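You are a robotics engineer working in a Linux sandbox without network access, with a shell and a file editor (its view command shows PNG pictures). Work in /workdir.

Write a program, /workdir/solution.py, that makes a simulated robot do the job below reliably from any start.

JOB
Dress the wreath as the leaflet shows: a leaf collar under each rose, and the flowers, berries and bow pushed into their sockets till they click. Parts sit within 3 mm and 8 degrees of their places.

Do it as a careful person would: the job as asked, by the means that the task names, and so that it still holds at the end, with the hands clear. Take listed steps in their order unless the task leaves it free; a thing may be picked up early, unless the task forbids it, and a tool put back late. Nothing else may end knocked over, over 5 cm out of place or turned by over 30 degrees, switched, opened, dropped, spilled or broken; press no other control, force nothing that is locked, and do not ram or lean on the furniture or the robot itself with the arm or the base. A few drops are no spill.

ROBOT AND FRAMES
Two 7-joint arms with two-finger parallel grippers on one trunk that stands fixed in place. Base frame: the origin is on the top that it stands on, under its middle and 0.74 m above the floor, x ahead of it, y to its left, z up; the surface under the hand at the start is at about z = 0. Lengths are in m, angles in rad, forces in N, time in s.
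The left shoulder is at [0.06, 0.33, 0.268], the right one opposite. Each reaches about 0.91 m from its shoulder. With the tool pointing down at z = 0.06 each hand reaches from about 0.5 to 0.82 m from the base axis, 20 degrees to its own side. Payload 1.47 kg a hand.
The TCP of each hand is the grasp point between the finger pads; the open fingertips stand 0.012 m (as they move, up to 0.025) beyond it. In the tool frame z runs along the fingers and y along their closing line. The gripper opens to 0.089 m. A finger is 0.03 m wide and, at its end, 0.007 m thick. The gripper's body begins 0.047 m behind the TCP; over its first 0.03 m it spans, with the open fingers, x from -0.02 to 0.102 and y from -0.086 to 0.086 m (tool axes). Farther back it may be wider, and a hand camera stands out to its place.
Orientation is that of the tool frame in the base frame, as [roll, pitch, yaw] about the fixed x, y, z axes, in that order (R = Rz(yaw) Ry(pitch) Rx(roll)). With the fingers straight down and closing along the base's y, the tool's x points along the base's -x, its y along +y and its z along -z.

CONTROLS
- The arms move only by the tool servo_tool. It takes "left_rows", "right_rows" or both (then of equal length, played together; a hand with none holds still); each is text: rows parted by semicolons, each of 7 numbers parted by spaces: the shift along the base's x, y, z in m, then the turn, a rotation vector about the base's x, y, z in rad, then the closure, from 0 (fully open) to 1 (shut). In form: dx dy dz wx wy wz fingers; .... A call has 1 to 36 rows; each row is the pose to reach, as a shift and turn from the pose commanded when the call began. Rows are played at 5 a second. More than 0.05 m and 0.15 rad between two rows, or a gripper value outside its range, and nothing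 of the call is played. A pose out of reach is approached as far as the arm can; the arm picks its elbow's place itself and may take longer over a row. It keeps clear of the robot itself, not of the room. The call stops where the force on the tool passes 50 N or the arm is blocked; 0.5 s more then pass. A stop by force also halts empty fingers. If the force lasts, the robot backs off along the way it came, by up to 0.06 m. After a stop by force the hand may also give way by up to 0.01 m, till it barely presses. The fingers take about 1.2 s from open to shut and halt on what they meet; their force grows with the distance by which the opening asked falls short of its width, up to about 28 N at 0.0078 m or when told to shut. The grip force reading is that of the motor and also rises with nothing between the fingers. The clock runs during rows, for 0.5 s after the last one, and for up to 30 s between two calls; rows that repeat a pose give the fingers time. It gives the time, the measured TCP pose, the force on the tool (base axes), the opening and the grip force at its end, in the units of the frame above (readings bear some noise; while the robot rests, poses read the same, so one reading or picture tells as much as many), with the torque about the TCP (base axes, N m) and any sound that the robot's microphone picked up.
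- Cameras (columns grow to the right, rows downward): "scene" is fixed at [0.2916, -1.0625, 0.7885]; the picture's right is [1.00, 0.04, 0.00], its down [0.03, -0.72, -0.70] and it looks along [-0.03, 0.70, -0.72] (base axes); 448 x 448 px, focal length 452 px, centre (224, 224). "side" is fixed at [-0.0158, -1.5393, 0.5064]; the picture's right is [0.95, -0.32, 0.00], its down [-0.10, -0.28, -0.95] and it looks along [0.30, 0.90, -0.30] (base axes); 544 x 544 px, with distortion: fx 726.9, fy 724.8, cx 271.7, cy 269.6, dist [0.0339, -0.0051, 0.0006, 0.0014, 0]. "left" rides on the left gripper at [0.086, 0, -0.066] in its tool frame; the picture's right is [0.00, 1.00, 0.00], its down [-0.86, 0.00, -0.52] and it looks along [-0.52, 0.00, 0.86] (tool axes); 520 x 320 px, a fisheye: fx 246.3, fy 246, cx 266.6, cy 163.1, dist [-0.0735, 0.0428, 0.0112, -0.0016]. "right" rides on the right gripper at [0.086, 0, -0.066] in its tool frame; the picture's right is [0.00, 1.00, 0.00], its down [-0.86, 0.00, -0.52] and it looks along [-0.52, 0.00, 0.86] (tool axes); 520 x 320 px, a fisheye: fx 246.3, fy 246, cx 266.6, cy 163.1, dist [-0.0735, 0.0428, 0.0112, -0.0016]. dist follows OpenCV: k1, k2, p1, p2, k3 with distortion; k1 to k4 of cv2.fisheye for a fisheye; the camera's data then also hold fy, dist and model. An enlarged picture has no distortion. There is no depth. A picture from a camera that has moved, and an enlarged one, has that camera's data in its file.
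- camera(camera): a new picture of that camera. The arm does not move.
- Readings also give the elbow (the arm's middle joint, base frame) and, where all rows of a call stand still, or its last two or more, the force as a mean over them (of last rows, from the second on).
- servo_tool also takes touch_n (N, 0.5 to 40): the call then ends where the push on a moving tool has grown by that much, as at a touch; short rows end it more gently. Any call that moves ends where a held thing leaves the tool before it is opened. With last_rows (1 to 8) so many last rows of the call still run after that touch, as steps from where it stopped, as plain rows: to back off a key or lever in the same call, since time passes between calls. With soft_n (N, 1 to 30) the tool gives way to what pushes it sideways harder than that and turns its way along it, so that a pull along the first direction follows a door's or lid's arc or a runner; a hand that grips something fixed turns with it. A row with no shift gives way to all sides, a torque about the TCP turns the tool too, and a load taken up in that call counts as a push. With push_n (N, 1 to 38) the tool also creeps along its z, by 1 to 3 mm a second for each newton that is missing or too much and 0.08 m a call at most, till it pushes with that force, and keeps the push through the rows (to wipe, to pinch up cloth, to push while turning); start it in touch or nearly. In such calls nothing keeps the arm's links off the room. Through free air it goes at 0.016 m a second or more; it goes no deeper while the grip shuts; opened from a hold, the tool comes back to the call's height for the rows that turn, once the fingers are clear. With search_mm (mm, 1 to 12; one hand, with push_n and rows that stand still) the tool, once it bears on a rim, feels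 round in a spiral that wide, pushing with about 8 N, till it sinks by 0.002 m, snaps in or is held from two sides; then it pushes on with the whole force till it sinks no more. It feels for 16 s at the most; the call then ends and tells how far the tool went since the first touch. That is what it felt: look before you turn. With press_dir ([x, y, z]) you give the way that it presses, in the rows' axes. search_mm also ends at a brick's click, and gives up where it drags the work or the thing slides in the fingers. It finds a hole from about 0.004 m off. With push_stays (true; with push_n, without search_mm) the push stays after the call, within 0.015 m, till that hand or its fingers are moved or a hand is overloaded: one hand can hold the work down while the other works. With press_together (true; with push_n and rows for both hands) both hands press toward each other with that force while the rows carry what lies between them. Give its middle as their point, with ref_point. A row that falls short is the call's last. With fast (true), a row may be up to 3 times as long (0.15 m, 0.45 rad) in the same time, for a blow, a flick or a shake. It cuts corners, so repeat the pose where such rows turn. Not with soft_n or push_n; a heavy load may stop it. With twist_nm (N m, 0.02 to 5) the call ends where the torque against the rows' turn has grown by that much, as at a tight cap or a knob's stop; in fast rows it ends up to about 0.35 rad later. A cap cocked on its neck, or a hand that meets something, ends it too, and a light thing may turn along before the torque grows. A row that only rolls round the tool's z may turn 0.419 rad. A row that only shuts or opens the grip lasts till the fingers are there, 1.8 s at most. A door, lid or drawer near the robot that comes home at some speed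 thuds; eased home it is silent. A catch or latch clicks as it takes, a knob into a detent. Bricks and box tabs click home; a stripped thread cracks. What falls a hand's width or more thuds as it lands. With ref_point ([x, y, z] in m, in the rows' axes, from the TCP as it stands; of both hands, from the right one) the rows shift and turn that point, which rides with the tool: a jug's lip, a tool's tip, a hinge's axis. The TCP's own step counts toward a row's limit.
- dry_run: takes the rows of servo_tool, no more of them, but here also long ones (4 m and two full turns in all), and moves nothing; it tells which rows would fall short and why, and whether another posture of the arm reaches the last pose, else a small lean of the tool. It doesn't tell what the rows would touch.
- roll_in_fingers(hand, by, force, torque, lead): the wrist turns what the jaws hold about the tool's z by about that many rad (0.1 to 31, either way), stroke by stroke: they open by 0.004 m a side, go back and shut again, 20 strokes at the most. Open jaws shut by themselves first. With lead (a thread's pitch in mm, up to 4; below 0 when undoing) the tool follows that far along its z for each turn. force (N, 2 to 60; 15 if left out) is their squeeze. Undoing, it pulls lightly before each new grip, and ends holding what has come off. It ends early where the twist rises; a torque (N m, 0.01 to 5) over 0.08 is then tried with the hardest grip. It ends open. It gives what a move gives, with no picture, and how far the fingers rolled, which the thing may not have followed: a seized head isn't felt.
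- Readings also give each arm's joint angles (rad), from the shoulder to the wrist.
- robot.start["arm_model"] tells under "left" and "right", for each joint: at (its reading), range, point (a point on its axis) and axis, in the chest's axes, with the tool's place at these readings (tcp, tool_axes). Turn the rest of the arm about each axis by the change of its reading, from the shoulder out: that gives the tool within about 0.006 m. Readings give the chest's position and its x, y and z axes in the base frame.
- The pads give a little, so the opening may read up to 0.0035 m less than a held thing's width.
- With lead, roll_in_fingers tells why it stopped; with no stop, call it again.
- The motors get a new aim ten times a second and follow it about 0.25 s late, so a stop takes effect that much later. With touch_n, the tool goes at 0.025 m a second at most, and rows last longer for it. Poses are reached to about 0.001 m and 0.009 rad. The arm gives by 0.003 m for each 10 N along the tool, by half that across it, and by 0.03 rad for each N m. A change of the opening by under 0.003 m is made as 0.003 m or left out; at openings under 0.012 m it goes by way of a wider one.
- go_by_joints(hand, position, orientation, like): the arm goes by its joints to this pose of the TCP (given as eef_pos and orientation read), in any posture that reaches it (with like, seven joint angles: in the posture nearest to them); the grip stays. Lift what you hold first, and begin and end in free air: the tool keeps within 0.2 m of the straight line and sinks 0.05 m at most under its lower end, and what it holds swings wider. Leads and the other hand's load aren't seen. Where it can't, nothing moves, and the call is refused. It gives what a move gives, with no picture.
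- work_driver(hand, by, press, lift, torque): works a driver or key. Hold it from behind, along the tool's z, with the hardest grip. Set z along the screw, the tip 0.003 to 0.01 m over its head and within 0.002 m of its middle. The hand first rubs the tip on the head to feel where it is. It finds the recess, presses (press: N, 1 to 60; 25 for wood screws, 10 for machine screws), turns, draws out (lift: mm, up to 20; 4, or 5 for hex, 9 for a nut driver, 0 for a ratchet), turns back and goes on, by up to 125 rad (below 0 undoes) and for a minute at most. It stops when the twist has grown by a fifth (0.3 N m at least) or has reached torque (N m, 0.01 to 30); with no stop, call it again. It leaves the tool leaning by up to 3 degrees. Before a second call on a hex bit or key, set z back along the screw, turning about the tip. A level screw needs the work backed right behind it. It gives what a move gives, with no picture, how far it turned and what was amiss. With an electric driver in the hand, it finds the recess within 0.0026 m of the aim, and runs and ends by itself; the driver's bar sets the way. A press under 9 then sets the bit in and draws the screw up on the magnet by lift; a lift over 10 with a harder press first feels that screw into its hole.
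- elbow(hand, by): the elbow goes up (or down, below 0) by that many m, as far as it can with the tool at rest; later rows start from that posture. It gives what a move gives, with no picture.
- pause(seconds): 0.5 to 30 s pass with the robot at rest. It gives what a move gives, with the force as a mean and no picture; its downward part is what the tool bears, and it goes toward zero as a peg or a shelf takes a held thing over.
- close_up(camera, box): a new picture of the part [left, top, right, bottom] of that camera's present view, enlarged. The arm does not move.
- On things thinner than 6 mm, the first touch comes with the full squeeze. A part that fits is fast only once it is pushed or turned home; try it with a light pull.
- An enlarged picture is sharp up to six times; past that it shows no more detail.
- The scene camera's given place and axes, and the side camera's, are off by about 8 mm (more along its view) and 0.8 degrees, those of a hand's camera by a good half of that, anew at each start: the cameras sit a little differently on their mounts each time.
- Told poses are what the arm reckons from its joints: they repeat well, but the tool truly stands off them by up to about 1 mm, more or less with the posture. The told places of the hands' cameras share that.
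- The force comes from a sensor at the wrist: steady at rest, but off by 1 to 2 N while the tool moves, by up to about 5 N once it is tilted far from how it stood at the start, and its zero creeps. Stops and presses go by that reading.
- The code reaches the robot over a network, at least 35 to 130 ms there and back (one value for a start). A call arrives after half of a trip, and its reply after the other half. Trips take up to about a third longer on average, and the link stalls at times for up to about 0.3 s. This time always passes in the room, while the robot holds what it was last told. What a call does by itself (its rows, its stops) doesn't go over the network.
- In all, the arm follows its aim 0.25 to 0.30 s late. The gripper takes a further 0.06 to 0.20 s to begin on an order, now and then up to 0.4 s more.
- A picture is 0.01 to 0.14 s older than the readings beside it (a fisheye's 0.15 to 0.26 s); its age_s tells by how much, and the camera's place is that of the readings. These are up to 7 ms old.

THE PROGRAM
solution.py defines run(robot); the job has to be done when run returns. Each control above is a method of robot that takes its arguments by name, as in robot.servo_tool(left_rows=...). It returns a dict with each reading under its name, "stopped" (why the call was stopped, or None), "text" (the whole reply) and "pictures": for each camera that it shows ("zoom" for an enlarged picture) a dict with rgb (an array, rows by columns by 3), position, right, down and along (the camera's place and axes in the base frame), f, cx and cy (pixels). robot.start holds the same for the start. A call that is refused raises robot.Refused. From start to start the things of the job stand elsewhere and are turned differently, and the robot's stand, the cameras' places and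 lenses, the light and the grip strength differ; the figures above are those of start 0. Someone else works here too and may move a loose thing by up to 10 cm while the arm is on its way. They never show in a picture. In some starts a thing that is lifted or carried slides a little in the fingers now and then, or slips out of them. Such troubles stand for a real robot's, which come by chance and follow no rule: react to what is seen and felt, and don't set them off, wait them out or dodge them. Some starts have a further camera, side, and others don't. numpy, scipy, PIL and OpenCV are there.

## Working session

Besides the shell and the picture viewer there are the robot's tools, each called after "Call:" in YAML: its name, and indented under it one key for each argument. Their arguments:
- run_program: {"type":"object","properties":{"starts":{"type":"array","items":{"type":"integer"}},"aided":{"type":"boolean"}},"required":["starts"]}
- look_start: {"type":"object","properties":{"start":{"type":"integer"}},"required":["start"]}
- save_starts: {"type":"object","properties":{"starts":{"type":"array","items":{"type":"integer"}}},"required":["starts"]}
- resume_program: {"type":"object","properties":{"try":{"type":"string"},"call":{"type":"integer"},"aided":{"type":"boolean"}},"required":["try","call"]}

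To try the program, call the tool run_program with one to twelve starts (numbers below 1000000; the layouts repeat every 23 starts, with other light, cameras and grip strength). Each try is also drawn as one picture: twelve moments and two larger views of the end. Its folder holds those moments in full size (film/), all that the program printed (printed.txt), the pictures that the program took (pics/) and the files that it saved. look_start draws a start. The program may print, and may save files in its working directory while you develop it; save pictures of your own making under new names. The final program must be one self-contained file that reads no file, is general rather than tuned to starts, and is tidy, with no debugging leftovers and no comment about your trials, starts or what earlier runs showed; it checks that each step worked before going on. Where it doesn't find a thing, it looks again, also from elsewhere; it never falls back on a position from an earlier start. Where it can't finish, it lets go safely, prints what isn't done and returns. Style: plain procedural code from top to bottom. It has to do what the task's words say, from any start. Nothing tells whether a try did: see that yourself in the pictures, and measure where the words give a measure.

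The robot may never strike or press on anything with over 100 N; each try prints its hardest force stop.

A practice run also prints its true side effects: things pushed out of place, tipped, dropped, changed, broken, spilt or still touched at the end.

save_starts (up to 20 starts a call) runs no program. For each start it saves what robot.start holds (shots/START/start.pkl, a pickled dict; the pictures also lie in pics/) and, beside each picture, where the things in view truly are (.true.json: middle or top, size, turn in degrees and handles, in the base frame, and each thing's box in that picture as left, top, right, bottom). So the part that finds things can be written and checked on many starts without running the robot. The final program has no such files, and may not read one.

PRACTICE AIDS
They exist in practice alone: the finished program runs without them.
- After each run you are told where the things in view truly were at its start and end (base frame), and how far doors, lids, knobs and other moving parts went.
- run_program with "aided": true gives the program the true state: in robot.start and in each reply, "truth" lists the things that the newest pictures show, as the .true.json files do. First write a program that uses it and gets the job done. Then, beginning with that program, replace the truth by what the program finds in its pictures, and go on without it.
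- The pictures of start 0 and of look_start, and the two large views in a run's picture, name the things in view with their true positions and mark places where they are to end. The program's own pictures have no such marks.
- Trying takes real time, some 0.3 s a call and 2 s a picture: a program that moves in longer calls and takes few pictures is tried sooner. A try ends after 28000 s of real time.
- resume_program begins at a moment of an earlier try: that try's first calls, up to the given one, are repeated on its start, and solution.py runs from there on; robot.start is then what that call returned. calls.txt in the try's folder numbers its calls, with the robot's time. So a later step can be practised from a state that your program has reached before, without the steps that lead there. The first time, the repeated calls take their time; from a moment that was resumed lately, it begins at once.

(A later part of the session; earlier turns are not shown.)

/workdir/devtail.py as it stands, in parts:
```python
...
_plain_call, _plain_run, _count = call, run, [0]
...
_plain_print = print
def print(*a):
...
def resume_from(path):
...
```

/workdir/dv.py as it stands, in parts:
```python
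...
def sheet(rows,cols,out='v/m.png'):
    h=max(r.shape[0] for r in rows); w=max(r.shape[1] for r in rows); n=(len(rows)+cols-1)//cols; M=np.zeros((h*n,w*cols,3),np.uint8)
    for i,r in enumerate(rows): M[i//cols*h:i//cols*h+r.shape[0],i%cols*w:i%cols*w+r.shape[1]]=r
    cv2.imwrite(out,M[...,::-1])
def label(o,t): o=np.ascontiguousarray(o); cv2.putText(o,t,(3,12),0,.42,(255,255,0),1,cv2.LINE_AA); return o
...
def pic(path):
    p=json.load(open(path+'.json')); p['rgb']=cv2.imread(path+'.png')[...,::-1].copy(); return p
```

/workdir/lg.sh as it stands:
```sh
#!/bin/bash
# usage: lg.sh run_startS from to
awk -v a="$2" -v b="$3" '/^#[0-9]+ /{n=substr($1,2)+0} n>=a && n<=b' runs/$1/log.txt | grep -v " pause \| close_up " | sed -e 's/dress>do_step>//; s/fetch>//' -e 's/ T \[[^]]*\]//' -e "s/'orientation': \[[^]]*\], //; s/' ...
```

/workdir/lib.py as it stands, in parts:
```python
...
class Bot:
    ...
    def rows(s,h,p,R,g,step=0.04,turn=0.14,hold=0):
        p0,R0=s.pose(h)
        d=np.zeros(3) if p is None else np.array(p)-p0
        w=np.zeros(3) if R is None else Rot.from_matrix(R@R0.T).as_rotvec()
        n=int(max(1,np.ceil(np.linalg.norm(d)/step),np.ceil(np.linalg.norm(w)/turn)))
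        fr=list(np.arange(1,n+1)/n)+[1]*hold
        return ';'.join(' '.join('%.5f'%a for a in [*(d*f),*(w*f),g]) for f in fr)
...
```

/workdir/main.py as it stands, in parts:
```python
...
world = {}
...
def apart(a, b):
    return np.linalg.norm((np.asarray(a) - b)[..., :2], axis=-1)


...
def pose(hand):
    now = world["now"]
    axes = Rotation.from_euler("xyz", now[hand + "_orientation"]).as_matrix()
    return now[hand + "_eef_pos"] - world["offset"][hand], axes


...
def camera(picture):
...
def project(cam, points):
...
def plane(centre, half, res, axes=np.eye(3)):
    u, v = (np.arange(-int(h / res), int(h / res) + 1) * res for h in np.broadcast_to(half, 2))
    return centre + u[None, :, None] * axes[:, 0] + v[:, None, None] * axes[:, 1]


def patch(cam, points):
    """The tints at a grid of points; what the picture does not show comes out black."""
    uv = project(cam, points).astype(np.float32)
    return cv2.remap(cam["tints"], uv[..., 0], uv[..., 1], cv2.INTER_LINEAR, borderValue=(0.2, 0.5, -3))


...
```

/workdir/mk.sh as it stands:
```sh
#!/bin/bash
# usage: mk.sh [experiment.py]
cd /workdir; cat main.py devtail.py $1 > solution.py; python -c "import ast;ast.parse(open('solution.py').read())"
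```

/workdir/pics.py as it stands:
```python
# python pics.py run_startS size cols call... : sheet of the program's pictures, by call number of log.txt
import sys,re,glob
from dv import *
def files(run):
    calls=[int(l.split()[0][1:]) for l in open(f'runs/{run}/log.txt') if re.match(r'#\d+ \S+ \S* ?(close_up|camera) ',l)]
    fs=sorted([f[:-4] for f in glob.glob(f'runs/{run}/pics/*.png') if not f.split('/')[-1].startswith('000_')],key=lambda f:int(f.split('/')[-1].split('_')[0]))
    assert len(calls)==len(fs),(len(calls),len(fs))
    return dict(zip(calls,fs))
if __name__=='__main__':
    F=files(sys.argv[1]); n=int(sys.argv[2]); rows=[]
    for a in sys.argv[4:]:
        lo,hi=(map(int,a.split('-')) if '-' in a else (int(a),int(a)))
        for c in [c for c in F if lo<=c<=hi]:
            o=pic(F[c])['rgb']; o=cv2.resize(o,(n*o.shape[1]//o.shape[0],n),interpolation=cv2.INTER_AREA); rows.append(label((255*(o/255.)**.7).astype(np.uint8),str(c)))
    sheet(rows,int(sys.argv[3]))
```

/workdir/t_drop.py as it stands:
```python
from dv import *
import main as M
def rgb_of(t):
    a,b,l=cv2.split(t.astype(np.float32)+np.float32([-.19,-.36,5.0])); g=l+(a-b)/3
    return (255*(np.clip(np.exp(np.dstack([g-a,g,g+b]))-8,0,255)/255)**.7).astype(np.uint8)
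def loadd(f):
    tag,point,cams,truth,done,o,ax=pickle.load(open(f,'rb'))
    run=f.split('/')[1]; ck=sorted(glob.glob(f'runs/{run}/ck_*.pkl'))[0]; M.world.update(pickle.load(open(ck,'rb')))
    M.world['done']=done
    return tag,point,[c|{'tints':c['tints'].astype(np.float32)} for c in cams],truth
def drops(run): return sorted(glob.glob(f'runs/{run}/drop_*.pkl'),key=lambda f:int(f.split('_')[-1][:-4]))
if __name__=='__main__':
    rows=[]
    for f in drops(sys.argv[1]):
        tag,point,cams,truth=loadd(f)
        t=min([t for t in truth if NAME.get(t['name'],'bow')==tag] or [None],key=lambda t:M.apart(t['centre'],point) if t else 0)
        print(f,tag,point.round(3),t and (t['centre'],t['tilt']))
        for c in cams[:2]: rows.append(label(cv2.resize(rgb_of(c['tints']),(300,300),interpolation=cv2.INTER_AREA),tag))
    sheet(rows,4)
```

View /workdir/v/m.png

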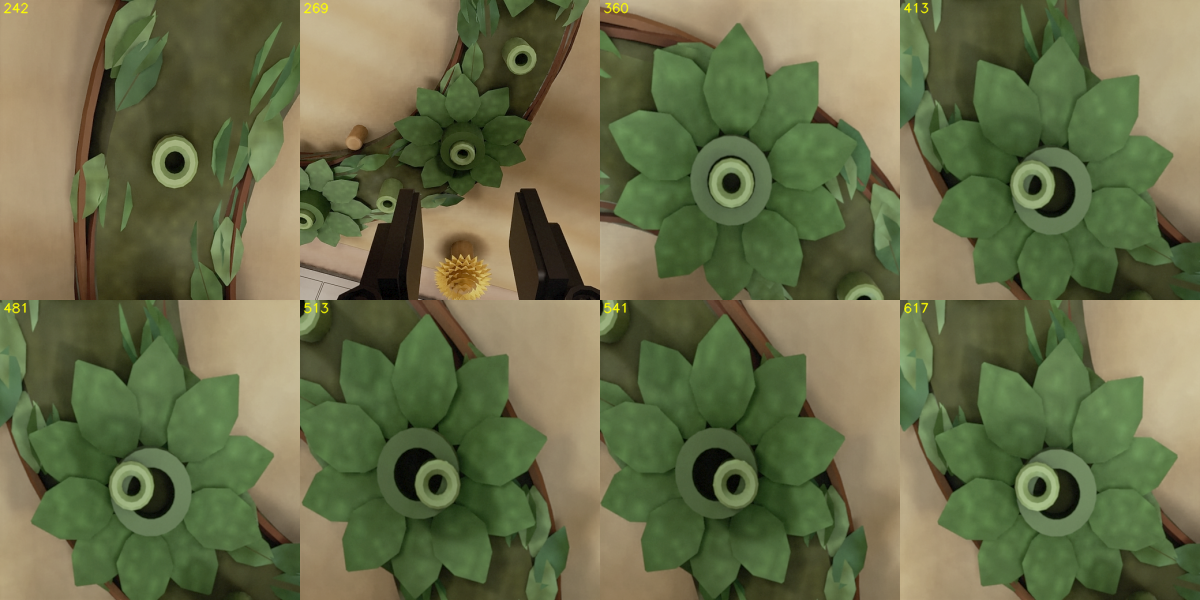

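```bash
cd /workdir && cat > t_when.py <<'E'
import sys
from dv import *
import main as M, pics
from t_drop import rgb_of
run=sys.argv[1]; P=np.array([float(v) for v in sys.argv[2].split(',')]); lo,hi=int(sys.argv[3]),int(sys.argv[4])
F=pics.files(run); rows=[]
for c,f in F.items():
    if lo<=c<=hi:
        cam=M.camera(pic(f)); uv=M.project(cam,P); h,w=cam['tints'].shape[:2]
        if 0<uv[0]<w and 0<uv[1]<h:
            rows.append(label(rgb_of(M.patch(cam,M.plane(P,.06,.0006))),str(c)))
sheet(rows,6)
E
python t_when.py 024_start25 0.367,-0.115,0.045 266 415; ./lg.sh 024_start25 270 288 170 | grep -v "^    [lr]" ; ./lg.sh 024_start25 352 357 200;  ./lg.sh 024_start25 404 409 200
```

```text
#270 415.7 sight>open_wide servo_tool {'right': '3 rows, last 0 0 0 0 0 0 0'}
#271 418.5 sight>travel>go go_by_joints {'left', [0.539, 0.24, 0.54], 'like': [0.182, -0.018, 0.0, 1.242, 0.005, 1.618, -0.016]}
#272 420.4 sight>travel>go go_by_joints {'right', [0.387, -0.51, 0.237], 'like': [-0.508, -0.328, 0.005, 2.347, 0.0, 1.123, 0.191]}
#273 422.9 sight>travel>go go_by_joints {'right', [0.399, -0.245, 0.161], 'like': [0.247, -0.316, 0.0, 2.568, 0.0, 0.889, 1.032]}
  >>>    sight 6 [ 0.5 -0.3  0. ]
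#276 425.8 look>look>views_of>travel>go go_by_joints {'right', [0.547, -0.293, 0.154], 'like': [0.077, 0.149, 0.0, 2.085, 0.0, 0.908, 1.648]}
#279 431.0 look>look>views_of>travel>go go_by_joints {'right', [0.524, -0.192, 0.204], 'like': [0.289, 0.072, 0.0, 2.029, 0.0, 1.041, -1.282]}
#280 432.0 look>look>views_of>travel>go go_by_joints {'right', [0.548, -0.185, 0.154], 'like': [0.289, 0.21, 0.0, 2.003, 0.0, 0.928, -1.282]}
#283 435.8 look>look>views_of>travel>go go_by_joints {'right', [0.494, -0.238, 0.154], 'like': [0.208, 0.009, 0.0, 2.258, 0.0, 0.874, -2.934]}
  >>>    look right []
  >>> cream [ 339.2 -591.3   34. ] 0deg 0.74 0
#286 439.3 sight>travel>go go_by_joints {'right', [0.498, -0.344, 0.161], 'like': [-0.031, -0.019, 0.0, 2.268, 0.0, 0.892, -2.387]}
  >>>    sight 6 [-0.2 -0.   0. ]
#352 535.3 fit_to_wreath>travel servo_tool {'right': '10 rows, last 0 0 -0.04149 0 0 0 1.00000', 'touch_n': 6}
    right pos [0.4486, -0.2938, 0.0977] rpy [-3.116, -0.058, -0.621] F [0.2, -0.3, 0.2] w 0.0481 q [0.115, -0.077, -0.016, 2.566, -0.035, 0.593, 0.749]
  >>>    socket 6 lean 4
#353 538.9 fit_to_wreath>insert servo_tool {'right': '14 rows, last 0 0 -0.02050 0 0 0 1.00000', 'touch_n': 4}
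    right pos [0.4489, -0.2938, 0.0787] rpy [-3.116, -0.058, -0.621] F [0.1, -0.2, 0.8] w 0.0481 q [0.113, -0.024, -0.016, 2.576, -0.037, 0.529, 0.75]
    | stopped in row 14 (right hand): the force on the tool changed by as much as was asked; the commanded pose now lies on the row's line, as far along as the tool got
  >>>    probe [0. 0.] height 1.0
#354 540.6 fit_to_wreath>insert servo_tool {'right': '10 rows, last -0 -0 -0.00996 0 0 0 1.00000', 'touch_n': 10}
    right pos [0.4489, -0.2936, 0.0776] rpy [-3.112, -0.057, -0.621] F [0.2, -0.2, -1.5] w 0.0481 q [0.113, -0.023, -0.016, 2.581, -0.031, 0.522, 0.745]
    | heard: snap
    | stopped in row 6 (right hand): the force on the tool changed by as much as was asked; the commanded pose now lies on the row's line, as far along as the tool got
  >>>    push 10 height -0.1 True
#355 542.0 fit_to_wreath>let_go>grip>shift servo_tool {'right': '2 rows, last 0 0 0 0 0 0 0.32432'}
    right pos [0.449, -0.2936, 0.0776] rpy [-3.112, -0.057, -0.621] F [0.5, -0.2, 0.2] w 0.0605 q [0.113, -0.023, -0.016, 2.58, -0.031, 0.522, 0.745]
#356 543.4 fit_to_wreath>let_go servo_tool {'right': '4 rows, last -0.00340 0.00076 0.05500 0 0 0 0.32432'}
    right pos [0.4455, -0.2932, 0.1329] rpy [-3.11, -0.057, -0.622] F [0.1, 0.0, -0.1] w 0.0605 q [0.113, -0.173, -0.012, 2.543, -0.028, 0.709, 0.742]
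  >>> cream in socket 6 at 543 s
  >>> pink [ 465.  -575.8   44.4] 7deg 0.79 0
#357 545.2 sight>open_wide servo_tool {'right': '3 rows, last 0 0 0 0 0 0 0'}
    right pos [0.4455, -0.2932, 0.1328] rpy [-3.112, -0.058, -0.621] F [0.3, -0.1, 0.0] w 0.0888 q [0.113, -0.173, -0.012, 2.541, -0.028, 0.709, 0.742]
#404 603.8 fit_to_wreath>travel servo_tool {'right': '10 rows, last 0 0 -0.04060 0 0 0 1.00000', 'touch_n': 6}
    right pos [0.3701, -0.364, 0.0974] rpy [3.102, -0.005, -0.551] F [0.2, -0.2, -0.3] w 0.0483 q [-0.091, -0.297, 0.0, 2.763, -0.059, 0.691, 0.508]
  >>>    socket 4 lean 2
#405 607.2 fit_to_wreath>insert servo_tool {'right': '14 rows, last 0 0 -0.02050 0 0 0 1.00000', 'touch_n': 4}
    right pos [0.3706, -0.3641, 0.0785] rpy [3.103, -0.005, -0.551] F [-0.4, -0.4, 2.4] w 0.0483 q [-0.093, -0.237, 0.0, 2.779, -0.065, 0.613, 0.511]
  >>>    probe [0. 0.] height 1.1
#406 608.9 fit_to_wreath>insert servo_tool {'right': '9 rows, last 0 0 -0.00850 0 0 0 1.00000', 'touch_n': 10}
    right pos [0.3703, -0.364, 0.0773] rpy [3.105, -0.005, -0.552] F [-0.2, -0.6, 0.7] w 0.0483 q [-0.093, -0.236, -0.002, 2.782, -0.061, 0.607, 0.51]
    | heard: snap
    | stopped in row 6 (right hand): the force on the tool changed by as much as was asked; the commanded pose now lies on the row's line, as far along as the tool got
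  >>>    push 10 height -0.1 True
#407 609.9 fit_to_wreath>turn_back servo_tool {'right': '2 rows, last -0.00188 -0.00030 0 -0 0 -0.01458 1.00000', 'touch_n': 10}
    right pos [0.3686, -0.3634, 0.0771] rpy [3.105, -0.002, -0.566] F [0.4, 0.5, -0.5] w 0.0483 q [-0.093, -0.239, 0.0, 2.786, -0.058, 0.611, 0.518]
#408 611.0 fit_to_wreath>let_go>grip>shift servo_tool {'right': '2 rows, last 0 0 0 0 0 0 0.32432'}
    right pos [0.3686, -0.3633, 0.077] rpy [3.1, -0.009, -0.565] F [0.3, -0.2, -0.2] w 0.06 q [-0.096, -0.241, 0.007, 2.787, -0.07, 0.607, 0.532]
#409 612.4 fit_to_wreath>let_go servo_tool {'right': '4 rows, last 0.00096 0.00200 0.05500 0 0 0 0.32432'}
    right pos [0.3695, -0.3618, 0.1323] rpy [3.1, -0.009, -0.565] F [-0.1, 0.0, 0.0] w 0.06 q [-0.087, -0.396, 0.007, 2.723, -0.051, 0.826, 0.52]
  >>> pink in socket 4 at 612 s
  >>> pink [ 327.6 -669.2   31.6] 49deg 0.61 0
```

View /workdir/v/m.png

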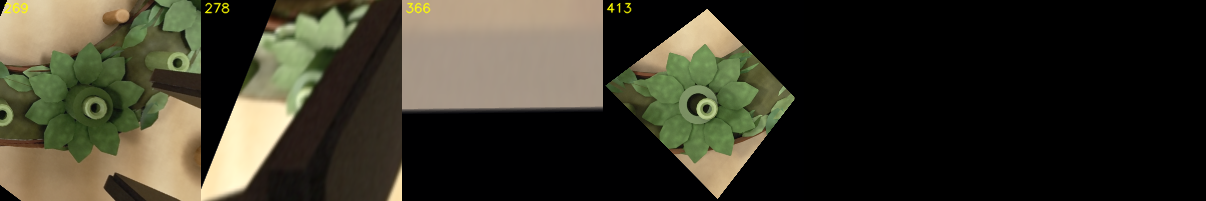

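```bash
cd /workdir && ls runs/024_start25 | grep ck_ | sort -t_ -k2 -n | head -12 | tr '\n' ' '; sed -n '270,274p;409,413p' runs/024_start25/calls.txt | cut -c1-260; awk '{n=substr($1,2)+0} (n>=286 && n<=304)' runs/024_start25/out.txt | cut -c1-260
```

```text
ck_69.pkl ck_102.pkl ck_133.pkl ck_166.pkl ck_199.pkl ck_205.pkl ck_242.pkl ck_275.pkl ck_288.pkl ck_308.pkl ck_360.pkl ck_413.pkl 270 415.7 s servo_tool
271 418.5 s go_by_joints
272 420.4 s go_by_joints
273 422.9 s go_by_joints
274 424.0 s pause
409 612.4 s servo_tool
410 614.2 s servo_tool
411 616.4 s go_by_joints
412 617.4 s pause
413 617.5 s close_up
#288    sight 6 [-0.2 -0.   0. ]
#297    look right ['purple [ 379.5 -655.4   44.5] 3deg 1.10', 'cream [ 345.6 -592.1   33.7] 79deg 0.87', 'berry [ 307.3 -503.3   35.1] 3deg 0.78', 'pink [ 327.6 -669.2   31.6] 49deg 0.61', 'purple [ 379.4 -655.4   44.5] 3deg 1.10', 'pink [ 303.8 -496.4   35.1
#300    grasp lean 39 askew 40 room 4.2
#303    check -0.03 [2. 0. 0.]
#303 cream [ 486.2 -675.3   34. ] 0deg 0.76 0
```

```bash
cd /workdir && cat > x.py <<'E'


_logged_call = call
_last = [None]


def call(name, **arguments):
    reply = _logged_call(name, **arguments)
    if name in ("servo_tool", "go_by_joints"):
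        t = world["robot"].camera(camera="scene").get("truth") or []
        c = [(x["centre"], x["tilt"]) for x in t if x["name"] == "leaf collar" and apart(x["centre"], np.array([0.367, -0.115, 0])) < 0.03]
        if c != _last[0]:
            print("collar", c, name, pose("right")[0].round(3), pose("left")[0].round(3))
        _last[0] = c
    if _count[0] > 425:
        raise SystemExit
    return reply


def run(robot):
    try:
        resume_from('024_start25/ck_275.pkl')(robot)
    except SystemExit:
        pass
E
./mk.sh x.py; python pics.py 024_start25 300 4 291-303
```

```text
(no output)
```

Call:
resume_program:
  try: "024_start25"
  call: 275
  aided: true

```text
start 25: the program ran to its end; ended at 640 s after 237 calls; force stops 0; side effects: none; picture: runs/025_start25/film.png
truly, at the start (base frame, m): leaf collar middle [0.203, 0.026, 0.016], turned -5.0 degrees; leaf collar middle [0.188, 0.156, 0.016], turned 22.0 degrees; leaf collar middle [0.317, 0.012, 0.016], turned -138.0 degrees; leaf collar middle [0.313, 0.162, 0.016], turned 53.0 degrees; leaf collar middle [0.45, 0.019, 0.016], turned -150.0 degrees; leaf collar middle [0.471, 0.209, 0.016], turned 22.0 degrees; yellow mum middle [0.19, -0.07, 0.031], turned -90.0 degrees; purple rose middle [0.522, -0.503, 0.023], turned -149.0 degrees; berry pick middle [0.341, -0.547, 0.031], turned 75.0 degrees; pink rose middle [0.465, -0.575, 0.034], turned -90.0 degrees; yellow mum middle [0.47, -0.07, 0.031], turned -90.0 degrees; cream rose middle [0.491, -0.686, 0.032], turned -90.0 degrees; berry pick middle [0.308, -0.503, 0.031], turned -87.0 degrees; cream rose middle [0.336, -0.587, 0.032], turned -117.0 degrees; yellow mum middle [0.191, -0.443, 0.029],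 turned 82.0 degrees; pink rose middle [0.321, -0.663, 0.025], turned -62.0 degrees
truly, at the end (base frame, m): leaf collar middle [0.448, -0.292, 0.036], turned -1.0 degrees; leaf collar middle [0.448, -0.185, 0.036], turned 34.0 degrees; leaf collar middle [0.261, -0.349, 0.036], turned -162.0 degrees; leaf collar middle [0.261, -0.128, 0.036], turned 49.0 degrees; leaf collar middle [0.368, -0.363, 0.036], turned -157.0 degrees; leaf collar middle [0.367, -0.115, 0.036], turned 28.0 degrees; yellow mum middle [0.19, -0.07, 0.031], turned -90.0 degrees; purple rose middle [0.522, -0.503, 0.023], turned -149.0 degrees; berry pick middle [0.341, -0.547, 0.031], turned 75.0 degrees; pink rose middle [0.368, -0.363, 0.054], turned -172.0 degrees; yellow mum middle [0.47, -0.07, 0.031], turned -90.0 degrees; cream rose middle [0.449, -0.293, 0.054], turned 135.0 degrees; berry pick middle [0.308, -0.503, 0.031], turned -87.0 degrees; cream rose middle [0.336, -0.587, 0.032], turned -117.0 degrees; yellow mum middle [0.191, -0.443, 0.029], turned 82.0 degrees; pink rose middle [0.321, -0.663, 0.025], turned -62.0 degrees
```

View /workdir/v/m.png

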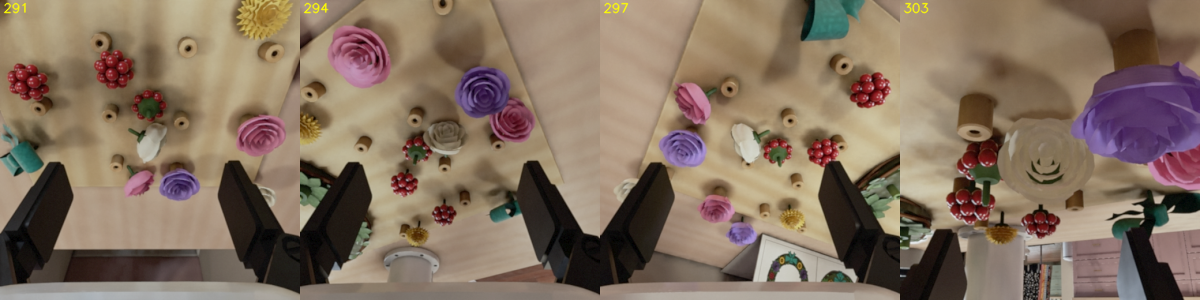

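```bash
cd /workdir && grep "collar \[(\|sight" runs/025_start25/out.txt | cut -c1-200; ls runs/024_start25/film; head -c 600 runs/024_start25/printed.txt
```

```text
#276 collar [([0.367, -0.115, 0.036], 0)] go_by_joints [ 0.399 -0.245  0.16 ] [0.54  0.24  0.539]
#278    sight 6 [ 0.6 -0.2  0. ]
#291    sight 6 [-0.2 -0.1  0. ]
#311    sight 6 [ 0.6 -0.   0. ]
#356 collar [([0.368, -0.115, 0.036], 0)] servo_tool [ 0.451 -0.295  0.079] [0.504 0.278 0.257]
#357 collar [([0.369, -0.115, 0.037], 1)] servo_tool [ 0.451 -0.295  0.078] [0.504 0.278 0.257]
#358 collar [([0.368, -0.116, 0.036], 0)] servo_tool [ 0.451 -0.295  0.078] [0.504 0.278 0.257]
#363    sight 4 [ 2.1 -0.1  0. ]
#412 collar [([0.367, -0.115, 0.036], 0)] servo_tool [ 0.369 -0.364  0.078] [0.504 0.279 0.256]
#421    sight 10 [0.5 0.6 0. ]
00_0s.png
01_78s.png
02_130s.png
03_254s.png
04_396s.png
05_678s.png
06_836s.png
07_1141s.png
08_1403s.png
09_1913s.png
10_2233s.png
11_2604s.png
#1979 left over at the dev cap [('cream', 8), ('pink', 10), ('purple', 2), ('purple', 12), ('bow', 0), ('berry', 3), ('berry', 7), ('berry', 11), ('mum', 1), ('mum', 5), ('mum', 9), ('mum', 13)]
```

```bash
cd /workdir && cat > x.py <<'E'


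def run(robot):
    def show(tag):
        t = robot.camera(camera="scene").get("truth") or []
        _plain_print(tag, [(x["centre"], x["tilt"]) for x in t if x["name"] in ("leaf collar",)])
    show("before")
    r = robot.servo_tool(right_rows=";".join("0 0 %.5f 0 0 0 1" % (-0.000996 * (i + 1)) for i in range(10)), touch_n=10)
    _plain_print([l for l in r["text"].split("\n") if "heard" in l or "force" in l or "torque" in l])
    show("after")
E
./mk.sh x.py
```

```text
(no output)
```

Call:
resume_program:
  try: "024_start25"
  call: 353
  aided: true

```text
start 25: the program ran to its end; ended at 541 s after 3 calls; force stops 0; side effects: wr cream is still touched; picture: runs/026_start25/film.png
truly, at the start (base frame, m): leaf collar middle [0.203, 0.026, 0.016], turned -5.0 degrees; leaf collar middle [0.188, 0.156, 0.016], turned 22.0 degrees; leaf collar middle [0.317, 0.012, 0.016], turned -138.0 degrees; leaf collar middle [0.313, 0.162, 0.016], turned 53.0 degrees; leaf collar middle [0.45, 0.019, 0.016], turned -150.0 degrees; leaf collar middle [0.471, 0.209, 0.016], turned 22.0 degrees; yellow mum middle [0.19, -0.07, 0.031], turned -90.0 degrees; purple rose middle [0.522, -0.503, 0.023], turned -149.0 degrees; berry pick middle [0.341, -0.547, 0.031], turned 75.0 degrees; pink rose middle [0.465, -0.575, 0.034], turned -90.0 degrees; yellow mum middle [0.47, -0.07, 0.031], turned -90.0 degrees; cream rose middle [0.491, -0.686, 0.032], turned -90.0 degrees; berry pick middle [0.308, -0.503, 0.031], turned -87.0 degrees; cream rose middle [0.336, -0.587, 0.032], turned -117.0 degrees; yellow mum middle [0.191, -0.443, 0.029], turned 82.0 degrees; pink rose middle [0.321, -0.663, 0.025], turned -62.0 degrees
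truly, at the end (base frame, m): leaf collar middle [0.449, -0.293, 0.036], turned -1.0 degrees; leaf collar middle [0.449, -0.186, 0.036], turned 35.0 degrees; leaf collar middle [0.262, -0.35, 0.036], turned -162.0 degrees; leaf collar middle [0.262, -0.129, 0.036], turned 49.0 degrees; leaf collar middle [0.369, -0.364, 0.036], turned -157.0 degrees; leaf collar middle [0.368, -0.115, 0.036], turned 23.0 degrees; yellow mum middle [0.19, -0.07, 0.031], turned -90.0 degrees; purple rose middle [0.522, -0.503, 0.023], turned -149.0 degrees; berry pick middle [0.341, -0.547, 0.031], turned 75.0 degrees; pink rose middle [0.465, -0.575, 0.034], turned -90.0 degrees; yellow mum middle [0.47, -0.07, 0.031], turned -90.0 degrees; cream rose middle [0.45, -0.293, 0.054], turned -103.0 degrees; berry pick middle [0.308, -0.503, 0.031], turned -87.0 degrees; cream rose middle [0.336, -0.587, 0.032], turned -117.0 degrees; yellow mum middle [0.191, -0.443, 0.029], turned 82.0 degrees; pink rose middle [0.321, -0.663, 0.025], turned -62.0 degrees
before [([0.449, -0.293, 0.036], 0), ([0.449, -0.186, 0.036], 0), ([0.262, -0.35, 0.036], 0), ([0.262, -0.129, 0.036], 0), ([0.369, -0.364, 0.036], 0), ([0.368, -0.115, 0.036], 0)]
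['left_ft_force: [0.0, -0.1, 1.0]', 'left_wrist_torque: [0.04, -0.01, 0.02]', 'left_grip_force: 0.0', 'right_ft_force: [0.7, -0.5, -1.5]', 'right_wrist_torque: [0.1, -0.02, 0.0]', 'right_grip_force: 27.4', 'heard: snap', "stopped in row 6 (right hand): the force on the tool changed by as much as was asked; the commanded pose now lies on the row's line, as far along as the tool got"]
after [([0.449, -0.293, 0.036], 0), ([0.449, -0.186, 0.036], 0), ([0.262, -0.35, 0.036], 0), ([0.262, -0.129, 0.036], 0), ([0.369, -0.364, 0.036], 0), ([0.368, -0.115, 0.036], 0)]
```

```bash
cd /workdir && cat > solution.py <<'E'
def run(robot):
    def show(tag):
        t = robot.camera(camera="scene").get("truth") or []
        print(tag, [(x["centre"], x["tilt"]) for x in t if x["name"] in ("leaf collar",)])
    show("before")
    robot.servo_tool(right_rows="0 0 0 0 0 0 0.32432;0 0 0 0 0 0 0.32432")
    show("opened")
E
```

```text
(no output)
```

Call:
resume_program:
  try: "024_start25"
  call: 354
  aided: true

```text
start 25: the program ran to its end; ended at 542 s after 3 calls; force stops 0; side effects: none; picture: runs/027_start25/film.png
truly, at the start (base frame, m): leaf collar middle [0.203, 0.026, 0.016], turned -5.0 degrees; leaf collar middle [0.188, 0.156, 0.016], turned 22.0 degrees; leaf collar middle [0.317, 0.012, 0.016], turned -138.0 degrees; leaf collar middle [0.313, 0.162, 0.016], turned 53.0 degrees; leaf collar middle [0.45, 0.019, 0.016], turned -150.0 degrees; leaf collar middle [0.471, 0.209, 0.016], turned 22.0 degrees; yellow mum middle [0.19, -0.07, 0.031], turned -90.0 degrees; purple rose middle [0.522, -0.503, 0.023], turned -149.0 degrees; berry pick middle [0.341, -0.547, 0.031], turned 75.0 degrees; pink rose middle [0.465, -0.575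, 0.034], turned -90.0 degrees; yellow mum middle [0.47, -0.07, 0.031], turned -90.0 degrees; cream rose middle [0.491, -0.686, 0.032], turned -90.0 degrees; berry pick middle [0.308, -0.503, 0.031], turned -87.0 degrees; cream rose middle [0.336, -0.587, 0.032], turned -117.0 degrees; yellow mum middle [0.191, -0.443, 0.029], turned 82.0 degrees; pink rose middle [0.321, -0.663, 0.025], turned -62.0 degrees
truly, at the end (base frame, m): leaf collar middle [0.449, -0.293, 0.036], turned -1.0 degrees; leaf collar middle [0.449, -0.186, 0.036], turned 35.0 degrees; leaf collar middle [0.262, -0.35, 0.036], turned -162.0 degrees; leaf collar middle [0.262, -0.129, 0.036], turned 49.0 degrees; leaf collar middle [0.369, -0.364, 0.036], turned -157.0 degrees; leaf collar middle [0.368, -0.115, 0.036], turned 23.0 degrees; yellow mum middle [0.19, -0.07, 0.031], turned -90.0 degrees; purple rose middle [0.522, -0.503, 0.023], turned -149.0 degrees; berry pick middle [0.341, -0.547, 0.031], turned 75.0 degrees; pink rose middle [0.465, -0.575, 0.034], turned -90.0 degrees; yellow mum middle [0.47, -0.07, 0.031], turned -90.0 degrees; cream rose middle [0.45, -0.293, 0.054], turned -103.0 degrees; berry pick middle [0.308, -0.503, 0.031], turned -87.0 degrees; cream rose middle [0.336, -0.587, 0.032], turned -117.0 degrees; yellow mum middle [0.191, -0.443, 0.029], turned 82.0 degrees; pink rose middle [0.321, -0.663, 0.025], turned -62.0 degrees
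before [([0.449, -0.293, 0.036], 0), ([0.449, -0.186, 0.036], 0), ([0.262, -0.35, 0.036], 0), ([0.262, -0.129, 0.036], 0), ([0.369, -0.364, 0.036], 0), ([0.368, -0.115, 0.036], 0)]
opened [([0.449, -0.293, 0.036], 0), ([0.449, -0.186, 0.036], 0), ([0.262, -0.35, 0.036], 0), ([0.262, -0.129, 0.036], 0), ([0.369, -0.364, 0.036], 0), ([0.368, -0.115, 0.036], 0)]
```

```bash
cd /workdir && cat > solution.py <<'E'
def run(robot):
    t = robot.camera(camera="scene").get("truth") or []
    print([(x["centre"], x["tilt"]) for x in t if x["name"] in ("leaf collar",)])
E
```

```text
(no output)
```

Call:
resume_program:
  try: "024_start25"
  call: 406
  aided: true

```text
start 25: the program ran to its end; ended at 609 s after 1 calls; force stops 0; side effects: wr pink is still touched; picture: runs/028_start25/film.png
truly, at the start (base frame, m): leaf collar middle [0.203, 0.026, 0.016], turned -5.0 degrees; leaf collar middle [0.188, 0.156, 0.016], turned 22.0 degrees; leaf collar middle [0.317, 0.012, 0.016], turned -138.0 degrees; leaf collar middle [0.313, 0.162, 0.016], turned 53.0 degrees; leaf collar middle [0.45, 0.019, 0.016], turned -150.0 degrees; leaf collar middle [0.471, 0.209, 0.016], turned 22.0 degrees; yellow mum middle [0.19, -0.07, 0.031], turned -90.0 degrees; purple rose middle [0.522, -0.503, 0.023], turned -149.0 degrees; berry pick middle [0.341, -0.547, 0.031], turned 75.0 degrees; pink rose middle [0.465, -0.575, 0.034], turned -90.0 degrees; yellow mum middle [0.47, -0.07, 0.031], turned -90.0 degrees; cream rose middle [0.491, -0.686, 0.032], turned -90.0 degrees; berry pick middle [0.308, -0.503, 0.031], turned -87.0 degrees; cream rose middle [0.336, -0.587, 0.032], turned -117.0 degrees; yellow mum middle [0.191, -0.443, 0.029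], turned 82.0 degrees; pink rose middle [0.321, -0.663, 0.025], turned -62.0 degrees
truly, at the end (base frame, m): leaf collar middle [0.45, -0.292, 0.036], turned -1.0 degrees; leaf collar middle [0.449, -0.185, 0.036], turned 35.0 degrees; leaf collar middle [0.263, -0.35, 0.036], turned -162.0 degrees; leaf collar middle [0.262, -0.13, 0.036], turned 49.0 degrees; leaf collar middle [0.37, -0.364, 0.036], turned -156.0 degrees; leaf collar middle [0.368, -0.115, 0.036], turned 24.0 degrees; yellow mum middle [0.19, -0.07, 0.031], turned -90.0 degrees; purple rose middle [0.522, -0.503, 0.023], turned -149.0 degrees; berry pick middle [0.341, -0.547, 0.031], turned 75.0 degrees; pink rose middle [0.37, -0.364, 0.054], turned -153.0 degrees; yellow mum middle [0.47, -0.07, 0.031], turned -90.0 degrees; cream rose middle [0.45, -0.293, 0.054], turned -103.0 degrees; berry pick middle [0.308, -0.503, 0.031], turned -87.0 degrees; cream rose middle [0.336, -0.587, 0.032], turned -117.0 degrees; yellow mum middle [0.191, -0.443, 0.029], turned 82.0 degrees; pink rose middle [0.321, -0.663, 0.025], turned -62.0 degrees
[([0.45, -0.292, 0.036], 0), ([0.449, -0.185, 0.036], 0), ([0.263, -0.35, 0.036], 0), ([0.262, -0.13, 0.036], 0), ([0.37, -0.364, 0.036], 0), ([0.368, -0.115, 0.036], 0)]
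```

Call:
resume_program:
  try: "024_start25"
  call: 409
  aided: true

```text
start 25: the program ran to its end; ended at 612 s after 1 calls; force stops 0; side effects: none; picture: runs/029_start25/film.png
truly, at the start (base frame, m): leaf collar middle [0.203, 0.026, 0.016], turned -5.0 degrees; leaf collar middle [0.188, 0.156, 0.016], turned 22.0 degrees; leaf collar middle [0.317, 0.012, 0.016], turned -138.0 degrees; leaf collar middle [0.313, 0.162, 0.016], turned 53.0 degrees; leaf collar middle [0.45, 0.019, 0.016], turned -150.0 degrees; leaf collar middle [0.471, 0.209, 0.016], turned 22.0 degrees; yellow mum middle [0.19, -0.07, 0.031], turned -90.0 degrees; purple rose middle [0.522, -0.503, 0.023], turned -149.0 degrees; berry pick middle [0.341, -0.547, 0.031], turned 75.0 degrees; pink rose middle [0.465, -0.575, 0.034], turned -90.0 degrees; yellow mum middle [0.47, -0.07, 0.031], turned -90.0 degrees; cream rose middle [0.491, -0.686, 0.032], turned -90.0 degrees; berry pick middle [0.308, -0.503, 0.031], turned -87.0 degrees; cream rose middle [0.336, -0.587, 0.032], turned -117.0 degrees; yellow mum middle [0.191, -0.443, 0.029], turned 82.0 degrees; pink rose middle [0.321, -0.663, 0.025], turned -62.0 degrees
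truly, at the end (base frame, m): leaf collar middle [0.449, -0.292, 0.036], turned -1.0 degrees; leaf collar middle [0.449, -0.185, 0.036], turned 34.0 degrees; leaf collar middle [0.262, -0.349, 0.036], turned -162.0 degrees; leaf collar middle [0.262, -0.128, 0.036], turned 49.0 degrees; leaf collar middle [0.368, -0.363, 0.036], turned -157.0 degrees; leaf collar middle [0.363, -0.117, 0.037], turned 23.0 degrees; yellow mum middle [0.19, -0.07, 0.031], turned -90.0 degrees; purple rose middle [0.522, -0.503, 0.023], turned -149.0 degrees; berry pick middle [0.341, -0.547, 0.031], turned 75.0 degrees; pink rose middle [0.368, -0.363, 0.054], turned -154.0 degrees; yellow mum middle [0.47, -0.07, 0.031], turned -90.0 degrees; cream rose middle [0.449, -0.293, 0.054], turned -103.0 degrees; berry pick middle [0.308, -0.503, 0.031], turned -87.0 degrees; cream rose middle [0.336, -0.587, 0.032], turned -117.0 degrees; yellow mum middle [0.191, -0.443, 0.029], turned 82.0 degrees; pink rose middle [0.321, -0.663, 0.025], turned -62.0 degrees
[([0.449, -0.292, 0.036], 0), ([0.449, -0.185, 0.036], 0), ([0.262, -0.349, 0.036], 0), ([0.262, -0.128, 0.036], 0), ([0.368, -0.363, 0.036], 0), ([0.363, -0.117, 0.037], 2)]
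```

```bash
cd /workdir && for s in 27 28 29 30 31; do echo "== $s turn_backs $(grep -c turn_back runs/024_start$s/log.txt)"; grep "sight" runs/024_start$s/out.txt | sed 's/.*sight //; s/ 0\. *\]/]/; s/  */ /g' | tr '\n' ' '; echo; done
```

```text
== 27 turn_backs 1
2 [-0.5 0.3 ] 4 [-0.2 0.1 ] 4 [-1. 0.2 ] 12 [0.4 0.9] 10 [-0.2 -0.7 ] 6 [-0.1 0.1 ] 8 [ 0.1 -0.2 ] 8 [ 0.1 -0.2 ] 6 [ 0. -0.4 ] 6 [-0.1 0.1 ] 8 [ 0.4 -0.9 ] 4 [-0. 0.3 ] 10 [ 0.6 -0.4 ] 2 [-0. -0.9 ] 12 [-0.1 -0.4 ] 0 [0.2 0.3] 0 [0.2 0.7] 3 [-0.9 0.5 ] 7 [ 0.4 -1.1 ] 11 [ 1.8 -0.3 ] 1 [-0. -0.2 ] 5 [-0. -0.8 ] 9 [ 0.4 -1.4 ] 13 [ 0.6 -0.8 ] 
== 28 turn_backs 2
2 [-0.1 0.1 ] 2 [ 0.1 -0.1 ] 4 [0.7 0.3] 12 [0.1 0. ] 10 [0.2 0.3] 6 [0.6 0.1] 10 [0. 0.2] 8 [0.2 0.1] 8 [ 0.8 -0.2 ] 6 [0.4 0.2] 8 [0.2 0.5] 4 [1.1 0.1] 10 [1.2 0.4] 2 [ 1.5 -0.1 ] 12 [1.1 0.5] 0 [0.4 1. ] 3 [0.8 0.3] 7 [ 1.5 -0.5 ] 7 [ 1.3 -0.5 ] 7 [ 1.8 -0.3 ] 7 [ 1.7 -0.4 ] 11 [0.6 1.3] 1 [ 1.5 -0.1 ] 1 [0.7 0.2] 1 [0.2 0.9] 1 [0.1 0.5] 5 [0.6 0.6] 9 [0.2 0.4] 13 [0.7 0.2] 
== 29 turn_backs 1
2 [-0.7 -0.3 ] 4 [-0.7 -0.2 ] 6 [ 0. -0.4 ] 12 [0.3 0.1] 10 [ 0.4 -0.7 ] 8 [ 0.2 -0.1 ] 10 [ 0.2 -0.4 ] 6 [0.3 0.2] 6 [-0.3 0.2 ] 8 [-0.7 0.3 ] 4 [-0.7 0.1 ] 10 [-0.6 0.2 ] 2 [-0.4 -0.1 ] 12 [-0.7 -0.6 ] 12 [-0.7 -0.3 ] 0 [-0.1 -0.5 ] 3 [ 0. -0.5 ] 7 [0.5 1. ] 11 [-0.5 0.8 ] 1 [ 1.6 -0.9 ] 5 [ 1.2 -0.2 ] 9 [-0. -0.5 ] 13 [ 0.5 -1. ] 
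== 30 turn_backs 3
2 [-0.3 -0.2 ] 4 [-0.3 -1. ] 6 [-0.2 -1.2 ] 12 [-0.1 -0.2 ] 10 [-0.7 0.5 ] 8 [-1. 0. ] 10 [-1.2 0.7 ] 6 [-0.2 0.5 ] 6 [-0.7 0.5 ] 8 [-1.4 1. ] 4 [-0.7 0.2 ] 10 [-0.8 0.9 ] 2 [-1.1 0.5 ] 12 [-0.7 1.3 ] 0 [-1.9 1. ] 0 [-1.6 0.9 ] 0 [-2.1 1. ] 3 [-1.1 0.6 ] 7 [-0.5 0.6 ] 7 [0.3 1.2] 7 [0. 0.2] 7 [0.1 0.9] 1 [-0.3 1.9 ] 1 [-0.4 1.5 ] 1 [0.1 0.9] 5 [0.1 0.6] 9 [-0.3 0.4 ] 9 [-0.5 0.4 ] 13 [-1. 1.5 ] 11 [ 0.6 -0.6 ] 11 [0.6 0.3] 
== 31 turn_backs 3
2 [ 0.2 -0.3 ] 4 [ 0.2 -0.2 ] 6 [ 0.3 -0.6 ] 12 [0.2 0.4] 10 [ 0.1 -0. ] 8 [-0.1 -0.7 ] 10 [0. 0.6] 6 [ 0.5 -0.2 ] 6 [ 0.6 -0.2 ] 6 [ 0.5 -0.3 ] 8 [ 0.5 -0.9 ] 4 [ 0.8 -0.4 ] 10 [ 0.7 -0.4 ] 2 [2. 0.5] 12 [ 0.9 -0. ] 12 [0.6 0.1] 12 [0.3 0.1] 12 [ 0.7 -0.2 ] 0 [0. 1.2] 3 [0.1 0.7] 7 [1. 0.1] 11 [0.5 1. ] 1 [1.2 1. ] 5 [ 1.1 -0. ] 9 [-1.1 1.4 ] 13 [0.4 0.1] 
```

```bash
cd /workdir && cat > solution.py <<'E'
import numpy as np
def run(robot):
    def state():
        t = robot.camera(camera="scene").get("truth") or []
        return np.array([x["centre"] + [x["tilt"] / 1000] for x in t if x["name"] in ("leaf collar",)])
    def rows(d, w, f, n=2):
        return ";".join("%.5f %.5f %.5f 0 0 %.5f %.4f" % (*(np.array(d) * (i + 1) / n), w * (i + 1) / n, f) for i in range(n))
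    last = state()
    def note(tag):
        nonlocal last
        s = state()
        if s.shape == last.shape:
            d = abs(s - last).max(0) * 1000
            out.append(tag + "%d/%d/%d" % (max(d[:2]), d[2], d[3]))
        last = s
    for mode in ("plain", "nudge"):
        out = []
        for i in range(14):
            if mode == "nudge":
                sign = 1 if i % 2 == 0 else -1
                robot.servo_tool(right_rows=rows([-0.00188 * sign, -0.0003 * sign, 0], -0.01458 * sign, 1), touch_n=10)
                note("n")
            robot.servo_tool(right_rows=rows([0, 0, 0], 0, 0.324))
            note("o")
            robot.servo_tool(right_rows=rows([0, 0, 0], 0, 1))
            note("c")
        print(mode, " ".join(out))
    print(last)
E
```

```text
(no output)
```

Call:
resume_program:
  try: "024_start25"
  call: 406
  aided: true

```text
start 25: the program ran to its end; ended at 714 s after 141 calls; force stops 0; side effects: wr pink is still touched; picture: runs/030_start25/film.png
truly, at the start (base frame, m): leaf collar middle [0.203, 0.026, 0.016], turned -5.0 degrees; leaf collar middle [0.188, 0.156, 0.016], turned 22.0 degrees; leaf collar middle [0.317, 0.012, 0.016], turned -138.0 degrees; leaf collar middle [0.313, 0.162, 0.016], turned 53.0 degrees; leaf collar middle [0.45, 0.019, 0.016], turned -150.0 degrees; leaf collar middle [0.471, 0.209, 0.016], turned 22.0 degrees; yellow mum middle [0.19, -0.07, 0.031], turned -90.0 degrees; purple rose middle [0.522, -0.503, 0.023], turned -149.0 degrees; berry pick middle [0.341, -0.547, 0.031], turned 75.0 degrees; pink rose middle [0.465, -0.575, 0.034], turned -90.0 degrees; yellow mum middle [0.47, -0.07, 0.031], turned -90.0 degrees; cream rose middle [0.491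, -0.686, 0.032], turned -90.0 degrees; berry pick middle [0.308, -0.503, 0.031], turned -87.0 degrees; cream rose middle [0.336, -0.587, 0.032], turned -117.0 degrees; yellow mum middle [0.191, -0.443, 0.029], turned 82.0 degrees; pink rose middle [0.321, -0.663, 0.025], turned -62.0 degrees
truly, at the end (base frame, m): leaf collar middle [0.449, -0.291, 0.036], turned 0.0 degrees; leaf collar middle [0.448, -0.184, 0.036], turned 35.0 degrees; leaf collar middle [0.263, -0.35, 0.036], turned -162.0 degrees; leaf collar middle [0.26, -0.129, 0.036], turned 50.0 degrees; leaf collar middle [0.37, -0.363, 0.036], turned -156.0 degrees; leaf collar middle [0.36, -0.116, 0.037], turned 23.0 degrees; yellow mum middle [0.19, -0.07, 0.031], turned -90.0 degrees; purple rose middle [0.522, -0.503, 0.023], turned -149.0 degrees; berry pick middle [0.341, -0.547, 0.031], turned 75.0 degrees; pink rose middle [0.37, -0.363, 0.054], turned -153.0 degrees; yellow mum middle [0.47, -0.07, 0.031], turned -90.0 degrees; cream rose middle [0.45, -0.291, 0.054], turned -103.0 degrees; berry pick middle [0.308, -0.503, 0.031], turned -87.0 degrees; cream rose middle [0.336, -0.587, 0.032], turned -117.0 degrees; yellow mum middle [0.191, -0.443, 0.029], turned 82.0 degrees; pink rose middle [0.321, -0.663, 0.025], turned -62.0 degrees
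plain o0/0/0 c1/0/0 o0/0/0 c0/0/0 o0/0/0 c0/0/0 o0/0/0 c1/0/0 o0/0/0 c0/0/0 o0/0/0 c0/0/0 o0/0/0 c0/0/0 o0/0/0 c0/0/0 o0/0/0 c0/0/0 o0/0/0 c0/0/0 o0/0/0 c0/0/0 o0/0/0 c0/0/0 o0/0/0 c0/0/0 o0/0/0 c0/0/0
nudge n1/0/0 o1/0/0 c0/0/0 n2/0/0 o0/0/0 c0/0/0 n2/0/0 o0/0/0 c0/0/0 n5/1/2 o0/0/0 c0/0/0 n2/0/0 o1/0/0 c1/0/0 n2/0/0 o0/0/0 c0/0/0 n2/0/0 o0/0/0 c0/0/0 n2/0/0 o0/0/0 c1/0/0 n2/0/0 o1/0/0 c1/0/0 n1/0/0 o0/0/0 c1/0/0 n1/0/0 o1/0/0 c1/0/0 n1/0/0 o0/0/0 c0/0/0 n1/0/0 o1/0/0 c0/0/0 n2/0/0 o0/0/0 c0/0/0
[[ 0.449 -0.291  0.036  0.   ]
 [ 0.448 -0.184  0.036  0.   ]
 [ 0.263 -0.35   0.036  0.   ]
 [ 0.26  -0.129  0.036  0.   ]
 [ 0.37  -0.363  0.036  0.   ]
 [ 0.36  -0.116  0.037  0.002]]
```

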